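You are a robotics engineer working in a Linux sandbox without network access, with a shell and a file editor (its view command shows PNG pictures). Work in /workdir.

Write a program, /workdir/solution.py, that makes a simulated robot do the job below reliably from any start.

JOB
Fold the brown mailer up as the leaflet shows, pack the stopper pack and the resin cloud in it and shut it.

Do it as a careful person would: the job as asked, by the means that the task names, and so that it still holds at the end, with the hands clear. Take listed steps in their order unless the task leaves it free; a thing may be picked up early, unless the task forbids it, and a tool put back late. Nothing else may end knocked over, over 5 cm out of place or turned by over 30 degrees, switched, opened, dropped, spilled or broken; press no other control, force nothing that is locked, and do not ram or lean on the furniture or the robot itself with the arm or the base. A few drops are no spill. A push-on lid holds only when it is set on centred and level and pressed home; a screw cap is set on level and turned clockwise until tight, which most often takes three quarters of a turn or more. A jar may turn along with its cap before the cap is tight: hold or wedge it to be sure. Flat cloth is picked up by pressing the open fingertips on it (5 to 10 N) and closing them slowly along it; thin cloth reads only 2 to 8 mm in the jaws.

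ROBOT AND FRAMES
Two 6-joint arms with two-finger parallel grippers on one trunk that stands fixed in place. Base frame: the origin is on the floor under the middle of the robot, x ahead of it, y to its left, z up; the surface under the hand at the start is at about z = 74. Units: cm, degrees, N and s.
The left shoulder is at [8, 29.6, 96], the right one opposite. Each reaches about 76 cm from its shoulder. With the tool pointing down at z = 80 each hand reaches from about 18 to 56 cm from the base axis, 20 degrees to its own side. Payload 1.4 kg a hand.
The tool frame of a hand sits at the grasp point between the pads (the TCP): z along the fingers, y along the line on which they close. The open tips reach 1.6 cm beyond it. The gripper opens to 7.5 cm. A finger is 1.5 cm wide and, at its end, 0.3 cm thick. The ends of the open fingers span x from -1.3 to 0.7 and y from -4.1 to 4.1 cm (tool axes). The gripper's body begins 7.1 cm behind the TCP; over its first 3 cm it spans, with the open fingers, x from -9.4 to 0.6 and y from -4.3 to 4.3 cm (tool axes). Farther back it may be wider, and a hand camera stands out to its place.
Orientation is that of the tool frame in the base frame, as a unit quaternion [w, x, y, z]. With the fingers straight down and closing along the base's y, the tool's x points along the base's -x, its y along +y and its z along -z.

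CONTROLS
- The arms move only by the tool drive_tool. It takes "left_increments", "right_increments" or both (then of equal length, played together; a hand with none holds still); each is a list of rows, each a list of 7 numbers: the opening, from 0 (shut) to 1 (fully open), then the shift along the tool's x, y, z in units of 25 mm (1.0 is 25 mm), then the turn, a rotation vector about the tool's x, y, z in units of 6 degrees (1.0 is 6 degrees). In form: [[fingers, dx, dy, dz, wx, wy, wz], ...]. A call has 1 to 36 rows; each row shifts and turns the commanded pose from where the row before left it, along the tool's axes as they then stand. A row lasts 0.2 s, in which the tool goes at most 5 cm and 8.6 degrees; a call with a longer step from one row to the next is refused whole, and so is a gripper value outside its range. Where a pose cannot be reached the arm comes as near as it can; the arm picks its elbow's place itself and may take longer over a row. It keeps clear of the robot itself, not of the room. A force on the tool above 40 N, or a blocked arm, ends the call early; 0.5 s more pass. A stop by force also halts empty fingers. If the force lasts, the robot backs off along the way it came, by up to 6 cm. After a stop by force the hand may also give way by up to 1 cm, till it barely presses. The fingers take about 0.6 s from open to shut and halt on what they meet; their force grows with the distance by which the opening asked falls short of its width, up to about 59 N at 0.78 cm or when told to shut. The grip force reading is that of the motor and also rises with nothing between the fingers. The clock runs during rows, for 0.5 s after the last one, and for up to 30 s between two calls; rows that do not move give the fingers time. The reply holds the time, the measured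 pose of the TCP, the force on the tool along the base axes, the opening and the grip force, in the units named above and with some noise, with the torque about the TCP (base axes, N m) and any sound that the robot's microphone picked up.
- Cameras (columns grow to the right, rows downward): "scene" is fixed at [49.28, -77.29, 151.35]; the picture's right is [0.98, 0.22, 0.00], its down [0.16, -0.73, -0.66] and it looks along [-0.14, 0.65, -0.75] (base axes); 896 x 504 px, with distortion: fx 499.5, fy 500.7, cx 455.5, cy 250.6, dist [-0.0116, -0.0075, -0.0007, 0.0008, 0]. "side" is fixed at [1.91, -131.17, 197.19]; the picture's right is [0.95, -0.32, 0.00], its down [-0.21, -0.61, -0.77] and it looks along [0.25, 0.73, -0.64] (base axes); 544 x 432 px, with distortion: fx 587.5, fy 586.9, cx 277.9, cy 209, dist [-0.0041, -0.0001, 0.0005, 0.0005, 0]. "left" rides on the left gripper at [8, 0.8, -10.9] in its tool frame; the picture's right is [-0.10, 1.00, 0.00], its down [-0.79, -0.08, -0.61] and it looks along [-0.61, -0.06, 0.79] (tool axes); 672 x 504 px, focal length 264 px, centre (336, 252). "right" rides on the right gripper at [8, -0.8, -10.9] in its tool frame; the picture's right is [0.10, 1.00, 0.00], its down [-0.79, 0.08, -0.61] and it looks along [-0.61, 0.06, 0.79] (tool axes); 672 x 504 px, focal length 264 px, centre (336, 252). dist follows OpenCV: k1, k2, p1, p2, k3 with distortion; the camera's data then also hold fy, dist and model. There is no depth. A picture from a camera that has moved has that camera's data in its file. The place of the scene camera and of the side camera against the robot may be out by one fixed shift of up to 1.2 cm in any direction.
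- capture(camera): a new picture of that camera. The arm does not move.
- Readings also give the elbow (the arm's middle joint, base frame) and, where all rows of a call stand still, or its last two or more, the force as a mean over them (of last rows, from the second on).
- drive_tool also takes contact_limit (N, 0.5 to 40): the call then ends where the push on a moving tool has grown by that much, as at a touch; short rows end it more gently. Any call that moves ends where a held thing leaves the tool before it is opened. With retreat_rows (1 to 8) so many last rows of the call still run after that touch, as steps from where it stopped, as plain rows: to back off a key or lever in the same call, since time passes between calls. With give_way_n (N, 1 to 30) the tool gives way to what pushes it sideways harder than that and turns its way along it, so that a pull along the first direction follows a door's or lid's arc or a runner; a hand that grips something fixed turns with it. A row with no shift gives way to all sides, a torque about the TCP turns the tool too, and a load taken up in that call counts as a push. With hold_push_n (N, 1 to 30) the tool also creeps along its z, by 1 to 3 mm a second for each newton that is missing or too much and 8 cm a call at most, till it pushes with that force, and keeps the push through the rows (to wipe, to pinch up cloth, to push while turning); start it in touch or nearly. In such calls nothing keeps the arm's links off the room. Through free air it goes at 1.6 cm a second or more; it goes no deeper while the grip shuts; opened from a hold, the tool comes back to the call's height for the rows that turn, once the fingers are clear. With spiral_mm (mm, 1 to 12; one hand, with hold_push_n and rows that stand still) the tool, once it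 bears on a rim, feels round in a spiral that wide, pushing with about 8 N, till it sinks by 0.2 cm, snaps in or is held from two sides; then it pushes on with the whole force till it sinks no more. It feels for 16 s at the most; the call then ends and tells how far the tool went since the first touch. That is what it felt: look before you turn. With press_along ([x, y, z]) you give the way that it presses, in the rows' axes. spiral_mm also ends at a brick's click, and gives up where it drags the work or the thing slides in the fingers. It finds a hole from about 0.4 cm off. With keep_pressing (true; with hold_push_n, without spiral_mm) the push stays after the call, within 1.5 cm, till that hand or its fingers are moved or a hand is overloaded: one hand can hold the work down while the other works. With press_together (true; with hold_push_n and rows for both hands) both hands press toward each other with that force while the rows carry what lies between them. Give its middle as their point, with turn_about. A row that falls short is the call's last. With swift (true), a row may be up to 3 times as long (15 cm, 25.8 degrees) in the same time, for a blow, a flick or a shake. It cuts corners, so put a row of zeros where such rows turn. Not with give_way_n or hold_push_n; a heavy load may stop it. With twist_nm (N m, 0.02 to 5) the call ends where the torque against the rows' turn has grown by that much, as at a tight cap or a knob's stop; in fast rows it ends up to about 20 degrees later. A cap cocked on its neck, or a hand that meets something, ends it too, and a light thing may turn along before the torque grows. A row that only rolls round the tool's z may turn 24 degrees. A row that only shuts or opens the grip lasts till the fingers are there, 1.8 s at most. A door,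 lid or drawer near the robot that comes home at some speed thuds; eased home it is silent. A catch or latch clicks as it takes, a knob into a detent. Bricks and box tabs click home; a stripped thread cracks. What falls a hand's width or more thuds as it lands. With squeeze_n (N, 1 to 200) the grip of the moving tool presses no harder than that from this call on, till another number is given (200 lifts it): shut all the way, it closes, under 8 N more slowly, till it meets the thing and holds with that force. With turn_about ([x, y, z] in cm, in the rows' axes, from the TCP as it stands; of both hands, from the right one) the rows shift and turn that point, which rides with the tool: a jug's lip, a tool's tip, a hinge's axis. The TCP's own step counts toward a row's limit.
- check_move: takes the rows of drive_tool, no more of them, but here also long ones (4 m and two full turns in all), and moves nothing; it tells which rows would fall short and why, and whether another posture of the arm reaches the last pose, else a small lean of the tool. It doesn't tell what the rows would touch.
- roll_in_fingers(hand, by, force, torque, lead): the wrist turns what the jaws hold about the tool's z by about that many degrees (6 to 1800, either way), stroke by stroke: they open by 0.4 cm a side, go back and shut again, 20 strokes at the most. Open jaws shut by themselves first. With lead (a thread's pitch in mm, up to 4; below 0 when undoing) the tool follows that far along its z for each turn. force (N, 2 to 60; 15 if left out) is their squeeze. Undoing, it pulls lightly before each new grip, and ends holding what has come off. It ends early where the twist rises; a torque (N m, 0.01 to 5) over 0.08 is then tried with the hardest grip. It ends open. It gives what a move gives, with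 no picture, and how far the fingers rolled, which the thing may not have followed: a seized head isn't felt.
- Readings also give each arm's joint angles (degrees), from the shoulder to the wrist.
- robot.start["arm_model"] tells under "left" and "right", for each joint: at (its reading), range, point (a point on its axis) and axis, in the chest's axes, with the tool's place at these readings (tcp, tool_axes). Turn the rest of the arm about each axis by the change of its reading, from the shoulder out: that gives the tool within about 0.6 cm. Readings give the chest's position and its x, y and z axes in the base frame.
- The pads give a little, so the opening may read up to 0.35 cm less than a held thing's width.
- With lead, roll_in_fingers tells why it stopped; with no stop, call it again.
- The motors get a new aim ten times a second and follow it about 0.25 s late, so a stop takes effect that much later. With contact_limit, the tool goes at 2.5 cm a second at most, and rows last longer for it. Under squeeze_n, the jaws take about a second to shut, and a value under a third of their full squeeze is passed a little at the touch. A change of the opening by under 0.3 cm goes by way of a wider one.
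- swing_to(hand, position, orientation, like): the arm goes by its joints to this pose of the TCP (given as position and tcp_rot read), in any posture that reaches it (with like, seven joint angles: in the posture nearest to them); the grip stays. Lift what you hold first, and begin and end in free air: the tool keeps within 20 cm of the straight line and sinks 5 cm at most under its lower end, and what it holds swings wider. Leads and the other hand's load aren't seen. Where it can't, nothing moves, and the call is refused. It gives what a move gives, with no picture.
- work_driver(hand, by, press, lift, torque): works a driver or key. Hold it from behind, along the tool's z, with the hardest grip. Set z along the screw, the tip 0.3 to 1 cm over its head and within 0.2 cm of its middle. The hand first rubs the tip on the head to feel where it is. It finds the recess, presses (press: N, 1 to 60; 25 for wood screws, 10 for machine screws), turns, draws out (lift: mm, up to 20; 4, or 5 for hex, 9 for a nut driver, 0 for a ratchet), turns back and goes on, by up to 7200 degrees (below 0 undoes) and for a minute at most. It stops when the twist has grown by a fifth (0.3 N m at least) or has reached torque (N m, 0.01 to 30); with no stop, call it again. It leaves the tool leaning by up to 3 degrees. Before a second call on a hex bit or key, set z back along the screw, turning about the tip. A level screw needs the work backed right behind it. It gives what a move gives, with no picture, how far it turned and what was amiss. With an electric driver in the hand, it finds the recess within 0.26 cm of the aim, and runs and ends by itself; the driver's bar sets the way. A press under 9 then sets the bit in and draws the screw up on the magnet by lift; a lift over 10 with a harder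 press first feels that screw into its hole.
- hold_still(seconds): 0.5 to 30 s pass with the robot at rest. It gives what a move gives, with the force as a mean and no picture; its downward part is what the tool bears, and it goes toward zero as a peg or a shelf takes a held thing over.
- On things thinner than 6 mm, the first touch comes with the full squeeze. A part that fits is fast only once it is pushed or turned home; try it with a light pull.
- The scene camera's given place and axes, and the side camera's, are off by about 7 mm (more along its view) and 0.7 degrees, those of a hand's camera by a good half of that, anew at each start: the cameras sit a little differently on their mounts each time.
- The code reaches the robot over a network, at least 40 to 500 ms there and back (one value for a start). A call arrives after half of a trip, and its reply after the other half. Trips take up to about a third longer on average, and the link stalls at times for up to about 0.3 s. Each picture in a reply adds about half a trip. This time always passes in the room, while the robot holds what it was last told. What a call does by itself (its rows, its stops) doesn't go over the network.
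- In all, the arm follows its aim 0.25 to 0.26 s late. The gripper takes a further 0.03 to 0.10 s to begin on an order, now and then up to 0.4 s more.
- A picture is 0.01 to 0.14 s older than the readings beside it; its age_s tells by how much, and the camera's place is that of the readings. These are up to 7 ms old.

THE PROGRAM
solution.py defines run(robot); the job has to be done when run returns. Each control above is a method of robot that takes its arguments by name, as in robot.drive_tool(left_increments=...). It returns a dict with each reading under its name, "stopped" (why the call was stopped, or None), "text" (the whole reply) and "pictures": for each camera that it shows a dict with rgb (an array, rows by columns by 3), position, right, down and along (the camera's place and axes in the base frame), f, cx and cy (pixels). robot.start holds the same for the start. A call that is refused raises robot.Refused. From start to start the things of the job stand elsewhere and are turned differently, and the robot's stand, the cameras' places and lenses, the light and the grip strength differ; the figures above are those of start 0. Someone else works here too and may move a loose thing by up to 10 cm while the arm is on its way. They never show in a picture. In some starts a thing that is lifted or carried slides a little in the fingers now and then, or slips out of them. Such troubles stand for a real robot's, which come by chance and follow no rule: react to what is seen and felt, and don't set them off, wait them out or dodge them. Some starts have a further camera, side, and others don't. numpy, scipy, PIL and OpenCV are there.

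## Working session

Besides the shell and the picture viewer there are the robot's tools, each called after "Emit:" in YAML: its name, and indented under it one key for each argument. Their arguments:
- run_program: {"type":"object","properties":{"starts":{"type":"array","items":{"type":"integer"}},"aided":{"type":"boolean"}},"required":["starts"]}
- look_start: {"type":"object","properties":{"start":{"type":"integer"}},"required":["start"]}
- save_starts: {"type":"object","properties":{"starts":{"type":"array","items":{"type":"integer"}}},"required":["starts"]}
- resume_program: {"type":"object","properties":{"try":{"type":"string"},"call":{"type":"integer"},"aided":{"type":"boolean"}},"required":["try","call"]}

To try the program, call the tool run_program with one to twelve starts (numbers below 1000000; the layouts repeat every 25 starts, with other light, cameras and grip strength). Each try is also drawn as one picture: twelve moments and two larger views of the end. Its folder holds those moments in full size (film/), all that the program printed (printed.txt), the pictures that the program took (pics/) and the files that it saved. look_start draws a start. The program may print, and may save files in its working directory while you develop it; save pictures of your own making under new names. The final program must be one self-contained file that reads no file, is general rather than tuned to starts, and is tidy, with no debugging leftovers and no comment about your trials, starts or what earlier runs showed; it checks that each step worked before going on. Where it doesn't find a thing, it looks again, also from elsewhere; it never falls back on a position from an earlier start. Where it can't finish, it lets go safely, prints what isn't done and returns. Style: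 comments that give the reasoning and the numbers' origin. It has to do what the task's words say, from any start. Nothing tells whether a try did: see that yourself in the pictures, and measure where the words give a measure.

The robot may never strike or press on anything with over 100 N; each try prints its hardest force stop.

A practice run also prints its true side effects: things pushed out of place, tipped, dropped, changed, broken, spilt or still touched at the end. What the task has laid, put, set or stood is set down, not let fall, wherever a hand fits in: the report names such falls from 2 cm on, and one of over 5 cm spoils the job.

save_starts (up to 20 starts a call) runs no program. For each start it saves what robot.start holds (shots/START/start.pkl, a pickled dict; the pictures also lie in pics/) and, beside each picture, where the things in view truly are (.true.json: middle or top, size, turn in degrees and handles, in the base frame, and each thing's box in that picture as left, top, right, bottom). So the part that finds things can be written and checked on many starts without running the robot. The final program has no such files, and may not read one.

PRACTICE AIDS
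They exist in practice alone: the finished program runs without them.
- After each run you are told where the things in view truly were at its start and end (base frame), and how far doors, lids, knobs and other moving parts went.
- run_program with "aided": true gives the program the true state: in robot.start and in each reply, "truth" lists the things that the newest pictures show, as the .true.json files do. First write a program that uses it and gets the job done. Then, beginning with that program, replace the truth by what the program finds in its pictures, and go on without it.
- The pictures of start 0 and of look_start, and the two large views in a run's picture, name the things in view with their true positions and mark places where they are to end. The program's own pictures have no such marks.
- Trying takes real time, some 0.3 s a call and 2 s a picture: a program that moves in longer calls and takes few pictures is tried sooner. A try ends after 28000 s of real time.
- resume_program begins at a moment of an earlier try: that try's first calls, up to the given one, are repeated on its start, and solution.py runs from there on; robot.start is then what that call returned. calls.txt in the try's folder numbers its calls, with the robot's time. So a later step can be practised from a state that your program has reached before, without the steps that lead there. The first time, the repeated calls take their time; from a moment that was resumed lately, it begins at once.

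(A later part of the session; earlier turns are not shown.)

```bash
cd /workdir && ls && wc -l src/*.py exp/*.py && cat src/a_base.py src/b_cam.py src/c_model.py
```

```text
__pycache__
clr.py
dev.py
dry
exp
last
lg
log.txt
mk
mont
pics
runs
shots
show
sim
solution.py
src
start0
t.py
t2.py
v
  148 src/a_base.py
   28 src/b_cam.py
  125 src/c_model.py
  203 src/d_fit.py
  112 src/e_state.py
  128 src/f_rig.py
  116 src/g_fold.py
   75 exp/dbg.py
    9 exp/e1.py
    3 exp/e2.py
   16 exp/e3.py
   66 exp/lib0.py
 1029 total
import re

import numpy as np
import cv2
from scipy.optimize import least_squares
from scipy.spatial.transform import Rotation

HANDS = ("left", "right")
UP = np.array([0.0, 0.0, 1.0])


def vec(*a):
    return np.array(a, float)


def unit(v):
    v = np.asarray(v, float)
    return v / np.linalg.norm(v)


def rot(axis, deg):
    """Rotation matrix about an axis."""
    return cv2.Rodrigues(unit(axis) * np.radians(deg))[0]


def rotvec(R):
    """Rotation vector of a matrix, in degrees."""
    return np.degrees(Rotation.from_matrix(R).as_rotvec())


def from_rotvec(w):
    return cv2.Rodrigues(np.radians(np.asarray(w, float)))[0]


def rx(a):
    return rot((1, 0, 0), a)


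def ry(a):
    return rot((0, 1, 0), a)


def rz(a):
    return rot((0, 0, 1), a)


def pose(p=(0, 0, 0), R=None):
    T = np.eye(4)
    T[:3, 3] = p
    if R is not None:
        T[:3, :3] = R
    return T


def inv(T):
    R = T[:3, :3].T
    return pose(-R @ T[:3, 3], R)


def apply(T, pts):
    return np.asarray(pts, float) @ T[:3, :3].T + T[:3, 3]


def between(A, B, s):
    """The pose a share s of the way from A to B."""
    w = rotvec(A[:3, :3].T @ B[:3, :3])
    return pose(A[:3, 3] + s * (B[:3, 3] - A[:3, 3]), A[:3, :3] @ from_rotvec(s * w))


def wrap(a):
    return (a + 180.0) % 360.0 - 180.0


def sind(a):
    return np.sin(np.radians(a))


def cosd(a):
    return np.cos(np.radians(a))


def atan2d(y, x):
    return np.degrees(np.arctan2(y, x))


# Link lengths and joint ranges as robot.start["arm_model"] gives them.
ARM_BASE = {"left": vec(6, 30, 96), "right": vec(6, -30, 96)}
UPPER_ARM, FOREARM, FOREARM_BEND = 26.4, np.hypot(24.5, 6.0), atan2d(6.0, 24.5)
WRIST_LINK = 7.4
WRIST_IN_TOOL = vec(-4.4, 0, -16.63)
TOOL_AT_ZERO = np.array([[0, 0, 1], [0, 1, 0], [-1, 0, 0]], float)
JOINT_LOW = vec(-148, -88, -88, -88, -88, -118)
JOINT_HIGH = vec(148, 118, 85, 88, 88, 118)


def joints_for(hand, T):
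    """Elbow-up joint angles for a tool pose, and the least room (degrees) to any limit."""
    w = apply(T, WRIST_IN_TOOL) - ARM_BASE[hand]
    a1 = atan2d(w[1], w[0])
    M = rz(-a1) @ T[:3, :3] @ TOOL_AT_ZERO.T
    pitch = atan2d(-M[2, 0], M[0, 0])
    a5 = np.degrees(np.arcsin(np.clip(M[1, 0], -1, 1)))
    a6 = atan2d(-M[1, 2], M[1, 1])
    r = np.hypot(w[0], w[1]) - 2.0 - WRIST_LINK * cosd(pitch)
    z = w[2] + WRIST_LINK * sind(pitch)
    d = np.hypot(r, z)
    c = (d * d - UPPER_ARM ** 2 - FOREARM ** 2) / (2 * UPPER_ARM * FOREARM)
    bend = np.degrees(np.arccos(np.clip(c, -1, 1)))
    a2 = 90 - atan2d(z, r) - atan2d(FOREARM * sind(bend), UPPER_ARM + FOREARM * cosd(bend))
    a3 = bend - 90 + FOREARM_BEND
    q = vec(a1, a2, a3, pitch - a2 - a3, a5, a6)
    room = min((q - JOINT_LOW).min(), (JOINT_HIGH - q).min(), 6.0 * (UPPER_ARM + FOREARM - d))
    return q, room


def tool_pose(reply, hand):
    w, x, y, z = reply[hand + "_tcp_rot"]
    return pose(reply[hand + "_position"], Rotation.from_quat([x, y, z, w]).as_matrix())


def arm_chain(hand, q):
    """Tool pose for joint angles, with a point on each joint's axis and that axis."""
    R1 = rz(q[0])
    R2 = R1 @ ry(q[1])
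    R3 = R2 @ ry(q[2])
    R4 = R3 @ ry(q[3])
    R5 = R4 @ rz(q[4])
    R = R5 @ rx(q[5]) @ TOOL_AT_ZERO
    shoulder = ARM_BASE[hand] + 2.0 * R1[:, 0]
    elbow = shoulder + UPPER_ARM * R2[:, 2]
    pitch = elbow + R3 @ (24.5, 0, 6.0)
    wrist = pitch + WRIST_LINK * R4[:, 0]
    points = np.array([ARM_BASE[hand], shoulder, elbow, pitch, wrist, wrist])
    axes = np.array([UP, R1[:, 1], R1[:, 1], R1[:, 1], R4[:, 2], R5[:, 0]])
    return pose(wrist - R @ WRIST_IN_TOOL, R), points, axes


JOINT_STIFFNESS = vec(250, 280, 250, 35, 14, 11)  # N m per radian, from force readings against lag


def pushing(hand, T, force, point):
    """The pose to command so that the soft arm, held at T, exerts a force with a point of its tool."""
    _, points, axes = arm_chain(hand, joints_for(hand, T)[0])
    p = apply(T, point)
    J = np.cross(axes, p - points)
    bend = J @ force / 100 / JOINT_STIFFNESS
    R = from_rotvec(np.degrees(bend @ axes)) @ T[:3, :3]
    return pose(p + bend @ J - R @ point, R)


class Picture:
    """A picture with its camera: T is the camera's pose (x right, y down, z along)."""

    def __init__(self, data):
        self.rgb = np.ascontiguousarray(data["rgb"], np.uint8)
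        self.h, self.w = self.rgb.shape[:2]
        u, _, vt = np.linalg.svd(np.array([data["right"], data["down"], data["along"]], float).T)
        self.T = pose(data["position"], u @ vt)
        self.f = vec(data["f"], data.get("fy", data["f"]))
        self.c = vec(data["cx"], data["cy"])
        self.dist = np.array(data.get("dist", np.zeros(5)), float)

    def pixels(self, P):
        """Pixels of points given in the camera's frame."""
        z = np.maximum(P[..., 2], 0.5)
        x, y = np.clip(P[..., 0] / z, -20, 20), np.clip(P[..., 1] / z, -20, 20)
        if self.dist.any():
            k1, k2, p1, p2, k3 = self.dist
            r2 = np.minimum(x * x + y * y, 2.0)
            k = 1 + r2 * (k1 + r2 * (k2 + r2 * k3))
            x, y = (x * k + 2 * p1 * x * y + p2 * (r2 + 2 * x * x),
                    y * k + p1 * (r2 + 2 * y * y) + 2 * p2 * x * y)
        return np.stack([x, y], -1) * self.f + self.c - 0.5

    def project(self, P, T=None):
        return self.pixels(apply(inv(self.T if T is None else T), P))


BOARD = 0.3


def build_panels():
    """The blank lying flat: u to its right, v toward the lid, origin under the floor's middle.

    name -> (parent, point on the crease, way the panel sticks out, outline, free edges)."""
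    def mirrored(half):
        return half + [(-u, v) for u, v in half[::-1]]

    def both_ends(half):
        return half + [(u, -v) for u, v in half[::-1]]

    notch = [(1.05 * cosd(a), -11.4 + 1.05 * sind(a)) for a in (0, 36, 72)]
    corner = [(5.2 + 2 * cosd(a), 25.0 + 2 * sind(a)) for a in (0, 30, 60, 90)]
    panels = {
        "floor": (None, (0, 0), (0, 1), mirrored([(8.84, -5.15), (8.84, 5.15)]), []),
        "front": ("floor", (0, -5.15), (0, -1), mirrored([(8.6, -5.15), (8.6, -11.4)] + notch), range(1, 8)),
        "back": ("floor", (0, 5.15), (0, 1), mirrored([(8.6, 5.15), (8.6, 11.45)]), []),
        "lid": ("back", (0, 11.45), (0, 1), mirrored([(7.7, 11.45), (7.7, 21.43)]), []),
        "tuck": ("lid", (0, 21.43), (0, 1), mirrored([(7.2, 21.43)] + corner), range(9)),
    }
    ear = [(8.5, 5.32), (12.7, 5.32), (13.0, 5.7), (13.0, 9.8), (10.6, 11.0), (8.5, 11.12)]
    wing = [(7.7, 11.6), (8.6, 11.7), (10.0, 12.4), (11.5, 13.8), (12.9, 15.9), (12.9, 18.8), (7.7, 20.9)]
    for side, s in (("L", -1), ("R", 1)):
        for name, parent, outline, free in (
                ("front_ear", "front", [(u, -v) for u, v in ear], range(5)),
                ("back_ear", "back", ear, range(5)),
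                ("wing", "lid", wing, range(6)),
                ("outer", "floor", both_ends([(8.84, 5.15), (15.14, 5.15)]), (0, 2)),
                ("top", "outer" + side, both_ends([(15.14, 4.8), (15.81, 4.8)]), (0, 2)),
                ("inner", "top" + side, both_ends([(15.81, 4.77), (21.9, 4.5)]), range(3))):
            panels[name + side] = (parent, (s * outline[0][0], 0), (s, 0), [(s * u, v) for u, v in outline], free)
    return {name: (parent, vec(*at, BOARD / 2), vec(*out, 0), np.array(outline, float), list(free))
            for name, (parent, at, out, outline, free) in panels.items()}


PANELS = build_panels()
CREASES = list(PANELS)[1:]


def panel_poses(angles):
    """For each panel the motion from its flat place to its folded one (box frame)."""
    poses = {}
    for name, (parent, at, out, _, _) in PANELS.items():
        if parent is None:
            poses[name] = np.eye(4)
        else:
            R = rot((out[1], -out[0], 0), angles.get(name, 0.0))
            poses[name] = poses[parent] @ pose(at - R @ at, R)
    return poses


def edge_samples(name, spacing=0.45):
    """Points along a panel's outline, their outward normals, and whether they are on a cut edge."""
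    outline, free = PANELS[name][3:]
    following = np.roll(outline, -1, 0)
    turn = np.sign(np.sum(outline[:, 0] * following[:, 1] - outline[:, 1] * following[:, 0]))
    pts, normals, cut = [], [], []
    for i, (a, b) in enumerate(zip(outline, following)):
        n = int(np.linalg.norm(b - a) / spacing)
        d = unit(b - a)
        for k in range(n):
            pts.append((*(a + (b - a) * (k + 0.5) / n), BOARD / 2))
            normals.append((turn * d[1], -turn * d[0], 0))
            cut.append(i in free)
    return np.array(pts), np.array(normals), np.array(cut)


EDGES = {name: edge_samples(name) for name in PANELS}


def block(xs, ys, zs):
    return np.array([(x, y, z) for x in xs for y in ys for z in zs], float)


# A finger's cross sections from the tip back (tool z, least x, greatest x, thickness).
FINGER = [(1.6, -0.5, 0.5, 0.3), (-1.0, -2.9, 0.6, 0.85), (-3.0, -5.1, 0.7, 1.9),
          (-4.3, -9.3, 0.7, 2.9), (-6.5, -9.3, 0.7, 2.9)]


def gripper_pieces(gap):
    """Convex pieces of the gripper in the tool frame."""
    pieces = [block((-9.4, 0.7), (-4.5, 4.5), (-8.3, -5.4)), block((-7.4, -1.4), (-3, 3), (-19.5, -8.3))]
    for s in (-1, 1):
        rings = [block((x0, x1), (s * gap / 2, s * (gap / 2 + t)), (z,)) for z, x0, x1, t in FINGER]
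        pieces += [np.vstack(pair) for pair in zip(rings, rings[1:])]
    return pieces


def arm_capsules(hand, T):
    """The arm's links, wrist motors and camera as (end, end, radius) in the base frame."""
    _, P, A = arm_chain(hand, joints_for(hand, T)[0])
    lift = np.cross(unit(P[3] - P[2]), A[2])
    return [(P[1], P[2], 4.0), (P[2], P[2] + 5.5 * lift, 4.5), (P[2] + 5.5 * lift, P[3], 3.8),
            (P[3], P[4] + 6 * A[4], 3.8), (P[4] + 3 * A[4], P[4] + 7 * A[4], 3.6),
            (*apply(T, [(-4.4, 0, -9), (-4.4, 0, -17)]), 3.3),
            (*apply(T, [(-1.5, 0, -11.8), (8, 0, -11.8)]), 0.8),
            (*apply(T, [(8.4, -0.8, -11.8), (8.4, 0.8, -11.8)]), 1.8)]


def segment_gaps(A, B):
    """Least distances between two lists of capsules, as a table."""
    s = np.linspace(0, 1, 9)[:, None, None]
    a0, a1, ra = (np.array(c) for c in zip(*A))
    b0, b1, rb = (np.array(c) for c in zip(*B))
    p = (a0 + s * (a1 - a0))[:, :, None] - b0
    d = b1 - b0
    t = np.clip((p * d).sum(-1) / (d * d).sum(-1), 0, 1)
    return np.linalg.norm(p - t[..., None] * d, axis=-1).min(0) - ra[:, None] - rb


def hand_capsules(T):
    palm = [(*apply(T, [(x, -3, -6.5), (x, 3, -6.5)]), 2.0) for x in (-7.6, -4.4, -1.2)]
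    return palm + [(*apply(T, [(0, 0, 1.0), (x, 0, -4.5)]), 0.7) for x in (0, -6.5)]


def self_clearance(poses):
    """How near the arms come to each other and to the plate that carries them."""
    bodies = [arm_capsules(hand, T) + hand_capsules(T) for hand, T in poses.items()]
    plate = min(np.hypot(max(p[0] - 16.0, 0), max(p[2] - 89.3, 82.0 - p[2], 0)) - r
                for body in bodies for a, b, r in body[2:] for p in (a, (a + b) / 2, b))
    return min(plate, segment_gaps(*bodies).min()) if len(bodies) == 2 else plate
```

```bash
cd /workdir && cat src/d_fit.py src/e_state.py src/f_rig.py
```

```text
# Where a hand's camera sits on the tool, from the task's figures (mean of the given camera data).
CAMERA_MOUNT = {"left": pose((8.0, 0.78, -10.93), from_rotvec((-28.41, -31.38, 91.76))),
                "right": pose((8.0, -0.78, -10.93), from_rotvec((-30.57, -27.71, 81.14)))}
TIP_MARK = vec(0.42, 0.2, 1.56)  # the corner of a fingertip that ends its outline in the picture


def log_colours(rgb, blur=0.8):
    return np.log(cv2.GaussianBlur(rgb.astype(np.float32), (0, 0), blur) + 8.0)


def sample(image, uv):
    uv = np.asarray(uv, np.float32)
    flat = uv.reshape(-1, 1, 2) if uv.ndim == 2 else uv
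    out = cv2.remap(image, flat, None, cv2.INTER_LINEAR, borderMode=cv2.BORDER_REPLICATE)
    return out[:, 0] if uv.ndim == 2 else out


def fingertip_pixel(pic, guess):
    """End of the dark finger that enters the window round the guess from below, or None."""
    zoom, half = 4, 30
    x0, y0 = np.round(guess).astype(int) - half
    grey = pic.rgb[y0:y0 + 2 * half, x0:x0 + 2 * half, 0].astype(np.float32)
    grey = cv2.resize(cv2.GaussianBlur(grey, (0, 0), 0.5), None, fx=zoom, fy=zoom, interpolation=cv2.INTER_CUBIC)
    light, dark = np.percentile(grey, 60), np.percentile(grey, 2)
    found = None
    for _ in range(2):
        mask = cv2.morphologyEx((grey < 0.55 * light + 0.45 * dark).astype(np.uint8), cv2.MORPH_OPEN,
                                cv2.getStructuringElement(cv2.MORPH_ELLIPSE, (13, 13)))
        labels = cv2.connectedComponents(mask)[1]
        bottom = labels[-1][labels[-1] > 0]
        if not len(bottom):
            return None
        ys, xs = np.nonzero(labels == np.bincount(bottom).argmax())
        top = ys.min()
        end = ys < top + 3 * zoom
        width = np.count_nonzero(ys == top + 8 * zoom) / zoom
        if top < 6 * zoom or not 7 < width < 16:
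            return None
        x = int(xs[end].mean())
        around = grey[top - 5 * zoom:top - 2 * zoom, max(x - 6 * zoom, 0):x + 6 * zoom]
        light, dark = np.median(around), np.median(grey[ys, xs][ys < top + 12 * zoom])
        if light < 1.4 * dark or around.min() < 0.75 * light:
            return None
        found = vec(x0 + (xs[end].mean() + 0.5) / zoom - 0.5, y0 + top / zoom - 0.5)
    return found


def mount_shift(pic, hand, gap):
    """How far the camera sits off its nominal place, from where it sees both open fingertips."""
    marks = np.array([TIP_MARK * (1, s, 1) + (0, s * gap / 2, 0) for s in (-1, 1)])
    seen = [fingertip_pixel(pic, uv) for uv in pic.project(marks, CAMERA_MOUNT[hand])]
    if any(uv is None for uv in seen):
        return None

    def error(shift):
        return (pic.project(marks, pose(shift) @ CAMERA_MOUNT[hand]) - seen).ravel()

    fit = least_squares(error, np.zeros(3))
    return fit.x if np.abs(fit.fun).max() < 2.0 and np.linalg.norm(fit.x) < 1.8 else None


def inside(outline, pts):
    """Which points lie in a polygon."""
    a, b = outline[:, None], np.roll(outline, -1, 0)[:, None]
    x, y = pts[:, 0], pts[:, 1]
    spans = (a[..., 1] > y) != (b[..., 1] > y)
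    cross = a[..., 0] + (y - a[..., 1]) * (b[..., 0] - a[..., 0]) / (b[..., 1] - a[..., 1] + 1e-12)
    return (spans & (x < cross)).sum(0) % 2 == 1


def hidden_by_panels(pts, owners, eye, poses):
    """Which points (box frame) lie behind another panel as seen from the eye."""
    hidden = np.zeros(len(pts), bool)
    for k, name in enumerate(PANELS):
        back = inv(poses[name])
        p, e = apply(back, pts), apply(back, eye)
        hp, he = p[:, 2] - BOARD / 2, e[2] - BOARD / 2
        test = (hp * he < 0) & (np.abs(hp) > 0.2) & (owners != k)
        if test.any():
            hit = p[test] + (e - p[test]) * (hp[test] / (hp[test] - he))[:, None]
            hidden[test] |= inside(PANELS[name][3], hit)
    return hidden


class View:
    """A picture made ready for fitting the mailer's edges; pieces are convex things that hide it."""

    def __init__(self, pic, pieces=()):
        self.pic = pic
        logs = log_colours(pic.rgb)
        # Brightness, and brownness weighted up since shadows leave it alone.
        self.features = np.dstack([logs.mean(2), 1.5 * (2 * logs[..., 0] - logs[..., 1] - logs[..., 2])])
        self.brown = 0.7
        self.blocked = np.zeros((pic.h, pic.w), np.uint8)
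        for piece, margin in pieces:
            P = apply(inv(pic.T), piece)
            if P[:, 2].max() > 1.0:
                hull = cv2.convexHull(pic.pixels(P).astype(np.int32))
                cv2.fillConvexPoly(self.blocked, hull, 1)
                width = 2 * margin * pic.f[0] / max(P[:, 2].mean(), 5.0)
                cv2.polylines(self.blocked, [hull], True, 1, int(width) + 4)

    def shows(self, uv):
        ok = (uv > 4).all(1) & (uv < (self.pic.w - 5, self.pic.h - 5)).all(1)
        at = uv[ok].astype(int)
        ok[ok] = self.blocked[at[:, 1], at[:, 0]] == 0
        return ok

    def visible_edges(self, camera, angles, skip=()):
        """Edge points of the faces turned to the camera (its pose in the box frame)."""
        poses, eye = panel_poses(angles), camera[:3, 3]
        parts = []
        for k, name in enumerate(PANELS):
            if name in skip:
                continue
            pts, normals, cut = EDGES[name]
            to_eye = apply(inv(poses[name]), eye) - pts
            facing = to_eye[:, 2] / np.linalg.norm(to_eye, axis=1)
            use = cut & (np.abs(facing) > 0.15)
            local = (pts + np.sign(facing)[:, None] * UP * BOARD / 2)[use]
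            parts.append((np.full(len(local), k), local, apply(poses[name], local),
                          apply(poses[name], local + 0.1 * normals[use]),
                          apply(poses[name], local + 0.1 * np.cross(UP, normals[use]))))
        owner, local, P, beyond, along = (np.concatenate(a) for a in zip(*parts))
        uv = self.pic.project(P, camera)
        tangent = self.pic.project(along, camera) - uv
        normal = tangent[:, ::-1] * (1, -1) / (np.linalg.norm(tangent, axis=1, keepdims=True) + 1e-9)
        normal *= np.sign(np.sum(normal * (self.pic.project(beyond, camera) - uv), 1))[:, None]
        ok = self.shows(uv) & (apply(inv(camera), P)[:, 2] > 2.0) & ~hidden_by_panels(P, owner, eye, poses)
        return owner[ok], local[ok], uv[ok], normal[ok]

    def edge_scores(self, uv, normal, reach):
        """Along each normal: how much each place looks like the end of an even cardboard face."""
        steps = np.arange(-reach - 7, reach + 8)
        at = uv[:, None] + steps[:, None] * normal[:, None]
        f = sample(self.features, at)
        n = len(steps)

        def shifted(k):
            return f[:, 7 + k:n - 7 + k]

        step = np.linalg.norm(shifted(1) - shifted(-1) + 0.5 * (shifted(2) - shifted(-2)), axis=2)
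        rough = np.linalg.norm(shifted(-6) - shifted(-3), axis=2)
        darker = np.maximum(shifted(-4)[..., 0] - shifted(-1)[..., 0], 0) * (shifted(1)[..., 0] > shifted(-1)[..., 0])
        brown = np.clip((shifted(-3)[..., 1] + shifted(-4)[..., 1]) / 2 / self.brown * 4 - 2.2, 0.02, 1)
        free = sample(self.blocked, at)[:, 7:n - 7] == 0
        return step / (step + 0.25) * np.exp(-(rough / 0.3) ** 2 - (darker / 0.1) ** 2) * brown * free


def nudged(T, x):
    """A pose shifted by x[:3] and turned about its own origin by x[3:6], along the outer axes."""
    return pose(T[:3, 3] + x[:3], from_rotvec(x[3:6]) @ T[:3, :3])


def pose_change(A, B):
    return np.concatenate([B[:3, 3] - A[:3, 3], rotvec(B[:3, :3] @ A[:3, :3].T)])


def fit_edges(view, camera, angles, prior, reaches, start=None, skip=()):
    """Fit a change x (camera pose in the box frame, then crease angles) to the edges in a view.

    Returns x, its covariance, and for each panel how many edge points matched and were expected."""
    def place(x):
        return nudged(camera, x), {name: angles[name] + d for name, d in zip(CREASES, x[6:])}

    x = np.zeros(len(prior)) if start is None else start.copy()
    info = firm = np.linalg.inv(prior)
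    matched, expected = np.zeros(len(PANELS)), np.zeros(len(PANELS))
    for reach in reaches:
        owner, local, uv, normal = view.visible_edges(*place(x), skip)
        if not len(owner):
            break
        scores = view.edge_scores(uv, normal, reach)
        # The three best peaks on each normal stay candidates, placed to a fraction of a pixel.
        before, mid, after = scores[:, :-2], scores[:, 1:-1], scores[:, 2:]
        peaks = np.where((mid >= before) & (mid > after) & (mid > 0.15), mid, 0)
        fine = np.clip((after - before) / (2 * (2 * mid - before - after) + 1e-9), -0.5, 0.5)
        best = np.argsort(-peaks, 1)[:, :3]
        peaks = np.take_along_axis(peaks, best, 1)
        spots = np.take_along_axis(np.arange(1 - reach, reach) + fine, best, 1)

        def offsets(x):
            moved, folded = place(x)
            poses = np.array(list(panel_poses(folded).values()))
            P = np.einsum("nij,nj->ni", poses[owner, :3, :3], local) + poses[owner, :3, 3]
            return np.sum((view.pic.project(P, moved) - uv) * normal, 1)

        J = np.array([offsets(x + 0.01 * e) / 0.01 for e in np.eye(len(x))]).T
        dx = np.zeros(len(x))
        for scale in np.maximum(reach * vec(0.8, 0.6, 0.45, 0.3, 0.22, 0.15), 1.0):
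            w = peaks ** 2 * np.exp(-0.5 * ((spots - (J @ dx)[:, None]) / scale) ** 2)
            total = w.sum(1)
            target = (w * spots).sum(1) / (total + 1e-12)
            # Neighbouring points share their errors, so each counts a sixth.
            weight = total / (total + 0.03) / scale ** 2 / 6
            info = J.T @ (J * weight[:, None]) + firm
            dx = np.linalg.solve(info, J.T @ (weight * target) - firm @ x)
        x = x + dx
        hit = ((np.abs(spots - (J @ dx)[:, None]) < 1.8) & (peaks > 0.2)).any(1)
        matched, expected = np.bincount(owner, hit, len(PANELS)), np.bincount(owner, None, len(PANELS))
    return x, np.linalg.inv(info), dict(zip(PANELS, matched)), dict(zip(PANELS, expected))


TABLE_Z = 74.0
# Spread of an arm's errors: joint zeros (degrees), then the hand's and the base's seat (cm, degrees).
ARM_SPREAD = vec(*[1.3] * 6, 0.15, 0.15, 0.15, 0.5, 0.5, 0.5, 0.25, 0.25, 0.4, 0.4, 0.4, 0.3)
ARM_PLAY = vec(0.12, 0.12, 0.1, 0.3, 0.3, 0.3)  # what is left from pose to pose (backlash)
FIXED_CAMERA_SPREAD = vec(1.2, 1.2, 1.2, 0.8, 0.8, 0.8)


class Estimate:
    """One Kalman filter over the arms' and cameras' errors and the mailer's pose and creases."""

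    def __init__(self):
        spreads = {"left": ARM_SPREAD, "right": ARM_SPREAD, "scene": FIXED_CAMERA_SPREAD,
                   "side": FIXED_CAMERA_SPREAD, "play": ARM_PLAY, "box": vec(2, 2, 0.01, 0.02, 0.02, 4)}
        spreads.update({name: vec(0.1) for name in CREASES})
        self.at, n = {}, 0
        for name, spread in spreads.items():
            self.at[name] = slice(n, n + len(spread))
            n += len(spread)
        self.x = np.zeros(n)
        self.P = np.diag(np.concatenate(list(spreads.values())) ** 2)
        self.mount = dict(CAMERA_MOUNT)

    def assume(self, name, value, spread):
        """Forget what was known of one part and start it afresh."""
        s = self.at[name]
        self.x[s] = value
        self.P[s, :] = self.P[:, s] = 0
        self.P[s, s] = np.diag(np.atleast_1d(spread) ** 2.0)

    def assume_box(self, T, cm, deg):
        self.assume("box", (T[0, 3], T[1, 3], 0, 0, 0, atan2d(T[1, 0], T[0, 0])), (cm, cm, 0.01, 0.02, 0.02, deg))

    def box(self, x=None):
        b = (self.x if x is None else x)[self.at["box"]]
        return pose(b[:3] + TABLE_Z * UP, rz(b[5]) @ from_rotvec((b[3], b[4], 0)))

    def angles(self):
        return {name: self.x[self.at[name]][0] for name in CREASES}

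    def spread(self, name):
        return np.sqrt(np.diag(self.P)[self.at[name]])

    @staticmethod
    def error_model(hand, T):
        """How each of an arm's errors moves the tool at a read pose."""
        _, points, axes = arm_chain(hand, joints_for(hand, T)[0])
        p, R, O = T[:3, 3], T[:3, :3], np.zeros((3, 3))
        joints = np.hstack([np.radians(np.cross(axes, p - points)), axes]).T
        lever = np.radians(np.cross(np.eye(3), p - ARM_BASE[hand])).T
        return np.hstack([joints, np.block([[R, O], [O, R]]), np.block([[np.eye(3), lever], [O, np.eye(3)]])])

    def true_pose(self, hand, read):
        return nudged(read, self.error_model(hand, read) @ self.x[self.at[hand]])

    def read_pose(self, hand, true):
        """The reading at which the tool truly stands at a pose."""
        read = true
        for _ in range(2):
            read = nudged(true, -self.error_model(hand, read) @ self.x[self.at[hand]])
        return read

    def see(self, name, view, read, least=0.55, tries=None, skip=()):
        """Learn from a view; read is the tool's reading or the fixed camera's given pose.

        tries lists other first guesses ({crease or "box": value}); the best fit is taken.
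        Returns per panel the edge points matched and expected, or None if too few match."""
        self.assume("play", 0, ARM_PLAY)
        model = self.error_model(name, read) if name in HANDS else None

        def camera(x):
            if model is None:
                return inv(self.box(x)) @ nudged(read, x[self.at[name]])
            return inv(self.box(x)) @ nudged(read, model @ x[self.at[name]] + x[self.at["play"]]) @ self.mount[name]

        n = len(self.x)
        now = camera(self.x)
        G = np.zeros((6 + len(CREASES), n))
        G[6:, n - len(CREASES):] = np.eye(len(CREASES))
        for part in (name, "play", "box"):
            for i in range(n)[self.at[part]]:
                G[:6, i] = pose_change(now, camera(self.x + 1e-3 * np.eye(n)[i])) / 1e-3
        S = G @ self.P @ G.T + 1e-8 * np.eye(len(G))
        # Search as far along the edges' normals as the present doubt about the pose calls for.
        doubt = np.sqrt(np.diag(S))
        far = view.pic.f[0] * (doubt[:3].max() / np.linalg.norm(now[:3, 3]) + np.radians(doubt[3:6].max()))
        far = max(far, view.pic.f[0] * np.radians(doubt[6:].max()) * 8 / np.linalg.norm(now[:3, 3]))
        reaches = [r for r in (40, 25, 14) if r < 2.5 * far and (model is not None or r < 20)] + [8, 5, 4, 4]
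        best = None
        for guess in tries or [{}]:
            x = self.x.copy()
            for part, value in guess.items():
                x[self.at[part]] = value
            start = np.concatenate([pose_change(now, camera(x)), (x - self.x)[-len(CREASES):]])
            fit = fit_edges(view, now, self.angles(), S, reaches, start, skip)
            matched, expected = sum(fit[2].values()), sum(fit[3].values())
            merit = matched - 0.5 * expected - 0.5 * fit[0] @ np.linalg.solve(S, fit[0])
            if best is None or merit > best[0]:
                best = (merit, matched, expected, fit)
        _, matched, expected, (y, after, *counts) = best
        trace_fit(self, name, view, now, y, matched, expected)  # DEBUG
        if matched < max(25, least * expected):
            return None
        K = self.P @ G.T @ np.linalg.inv(S)
        step = K @ y
        # A second pass makes up for the curvature of large corrections.
        step = step + K[:, :6] @ (y[:6] - pose_change(now, camera(self.x + step)))
        self.x = self.x + step
        self.P = self.P - K @ (S - after) @ K.T
        self.P = (self.P + self.P.T) / 2
        return counts


class Failed(Exception):
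    """A step could not be done."""


FULL_GAP = 7.5
TIP = vec(0, 0, 1.6)


def facing(z, x):
    """Tool orientation with the fingers along z and the camera's side toward x."""
    z = unit(z)
    x = unit(np.asarray(x, float) - z * np.dot(x, z))
    return np.array([x, np.cross(z, x), z]).T


def lean(azimuth, tilt):
    """The direction that is tilted from straight down toward an azimuth."""
    return vec(sind(tilt) * cosd(azimuth), sind(tilt) * sind(azimuth), -cosd(tilt))


def tip_at(p, R, point=TIP):
    """Tool pose that puts a point of the tool (by default the middle of the tips) at p."""
    return pose(np.asarray(p, float) - R @ np.asarray(point, float), R)


class Rig:
    """The robot with its errors taken out: poses given to it and got from it are true ones."""

    def __init__(self, robot):
        self.robot = robot
        self.reply = robot.start
        self.est = Estimate()
        self.command = {h: tool_pose(self.reply, h) for h in HANDS}
        self.gap = {h: min(self.reply[h + "_finger_gap"], FULL_GAP) for h in HANDS}
        self.shifts = {h: [] for h in HANDS}

    def where(self, hand):
        return self.est.true_pose(hand, tool_pose(self.reply, hand))

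    def aim(self, hand):
        return self.est.true_pose(hand, self.command[hand])

    def force(self, hand):
        return np.array(self.reply[hand + "_force"], float)

    def move(self, paths, step=2.5, turn=7.0, settle=0, **options):
        """Lead hands through waypoints, each a pose or (pose, gap), step cm a row at most.

        The n-th waypoints of both hands are reached together. Returns False if the robot stopped."""
        paths = {h: p if isinstance(p, list) else [p] for h, p in paths.items()}
        rows = {h: [(self.command[h], self.gap[h])] for h in paths}
        for i in range(max(map(len, paths.values()))):
            legs, n = {}, 1
            for h, path in paths.items():
                A, a = B, b = rows[h][-1]
                if i < len(path):
                    B, b = path[i] if isinstance(path[i], tuple) else (path[i], a)
                    B = A if B is None else self.est.read_pose(h, B)
                legs[h] = (A, a, B, b)
                d = pose_change(A, B)
                n = max(n, np.linalg.norm(d[:3]) / step, np.linalg.norm(d[3:]) / turn, abs(b - a) / (2 * step))
            n = int(np.ceil(n - 1e-6))
            for h, (A, a, B, b) in legs.items():
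                rows[h] += [(between(A, B, k / n), a + (b - a) * k / n) for k in range(1, n + 1)]
        rows = {h: r[1:] + r[-1:] * settle for h, r in rows.items()}
        trace_plan(self, rows)  # DEBUG
        for first in range(0, len(next(iter(rows.values()))), 36):
            calls = {}
            for h in rows:
                calls[h + "_increments"] = []
                for T, gap in rows[h][first:first + 36]:
                    D = inv(self.command[h]) @ T
                    self.command[h], self.gap[h] = T, gap
                    row = (np.clip(gap / FULL_GAP, 0, 1), *D[:3, 3] / 2.5, *rotvec(D[:3, :3]) / 6)
                    calls[h + "_increments"].append([float(v) for v in row])
            self.reply = self.robot.drive_tool(**calls, **options)
            trace_move(self, rows)  # DEBUG
            if self.reply["stopped"] or "out of reach" in self.reply["text"]:
                # The robot then takes up its command from where the hand has got to.
                last = re.search(r"row (\d+)", self.reply["text"])
                for h in rows:
                    if last:
                        self.command[h], self.gap[h] = rows[h][first + int(last[1]) - 1]
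                    if h + " hand" in self.reply["text"]:
                        self.command[h] = tool_pose(self.reply, h)
                return False
        return True

    def swing(self, hand, T):
        """Go to a pose in free air by the joints, which also makes the command known again."""
        read = self.est.read_pose(hand, T)
        x, y, z, w = Rotation.from_matrix(read[:3, :3]).as_quat().tolist()
        self.reply = self.robot.swing_to(hand=hand, position=read[:3, 3].tolist(), orientation=[w, x, y, z])
        self.command[hand] = read
        trace_move(self, [hand])  # DEBUG

    def picture(self, camera):
        """A new picture with the camera's best known pose, and the pose that the robot gave."""
        pic = Picture(self.robot.capture(camera=camera)["pictures"][camera])
        if camera not in HANDS:
            read, pic.T = pic.T, nudged(pic.T, self.est.x[self.est.at[camera]])
            return pic, read
        gap = self.reply[camera + "_finger_gap"]
        if gap > 7 and len(self.shifts[camera]) < 7:
            shift = mount_shift(pic, camera, gap)
            if shift is not None:
                self.shifts[camera].append(shift)
                self.est.mount[camera] = pose(np.median(self.shifts[camera], 0)) @ CAMERA_MOUNT[camera]
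        pic.T = self.where(camera) @ self.est.mount[camera]
        return pic, tool_pose(self.reply, camera)

    def view(self, camera, pic):
        """The picture with the places blanked out where the arms are."""
        pieces = []
        ball = np.vstack([np.eye(3), -np.eye(3), block((-1, 1), (-1, 1), (-1, 1)) / 3 ** 0.5]) * 1.1
        for h in HANDS:
            T = self.where(h)
            margin = 0.1 if h == camera else 0.4
            pieces += [(apply(T, P), margin) for P in gripper_pieces(self.reply[h + "_finger_gap"])]
            if h != camera:
                pieces += [(np.vstack([a + r * ball, b + r * ball]), 0.3) for a, b, r in arm_capsules(h, T)]
        return View(pic, pieces)

    def look(self, camera, **options):
        pic, read = self.picture(camera)
        return self.est.see(camera, self.view(camera, pic), read, **options)
```

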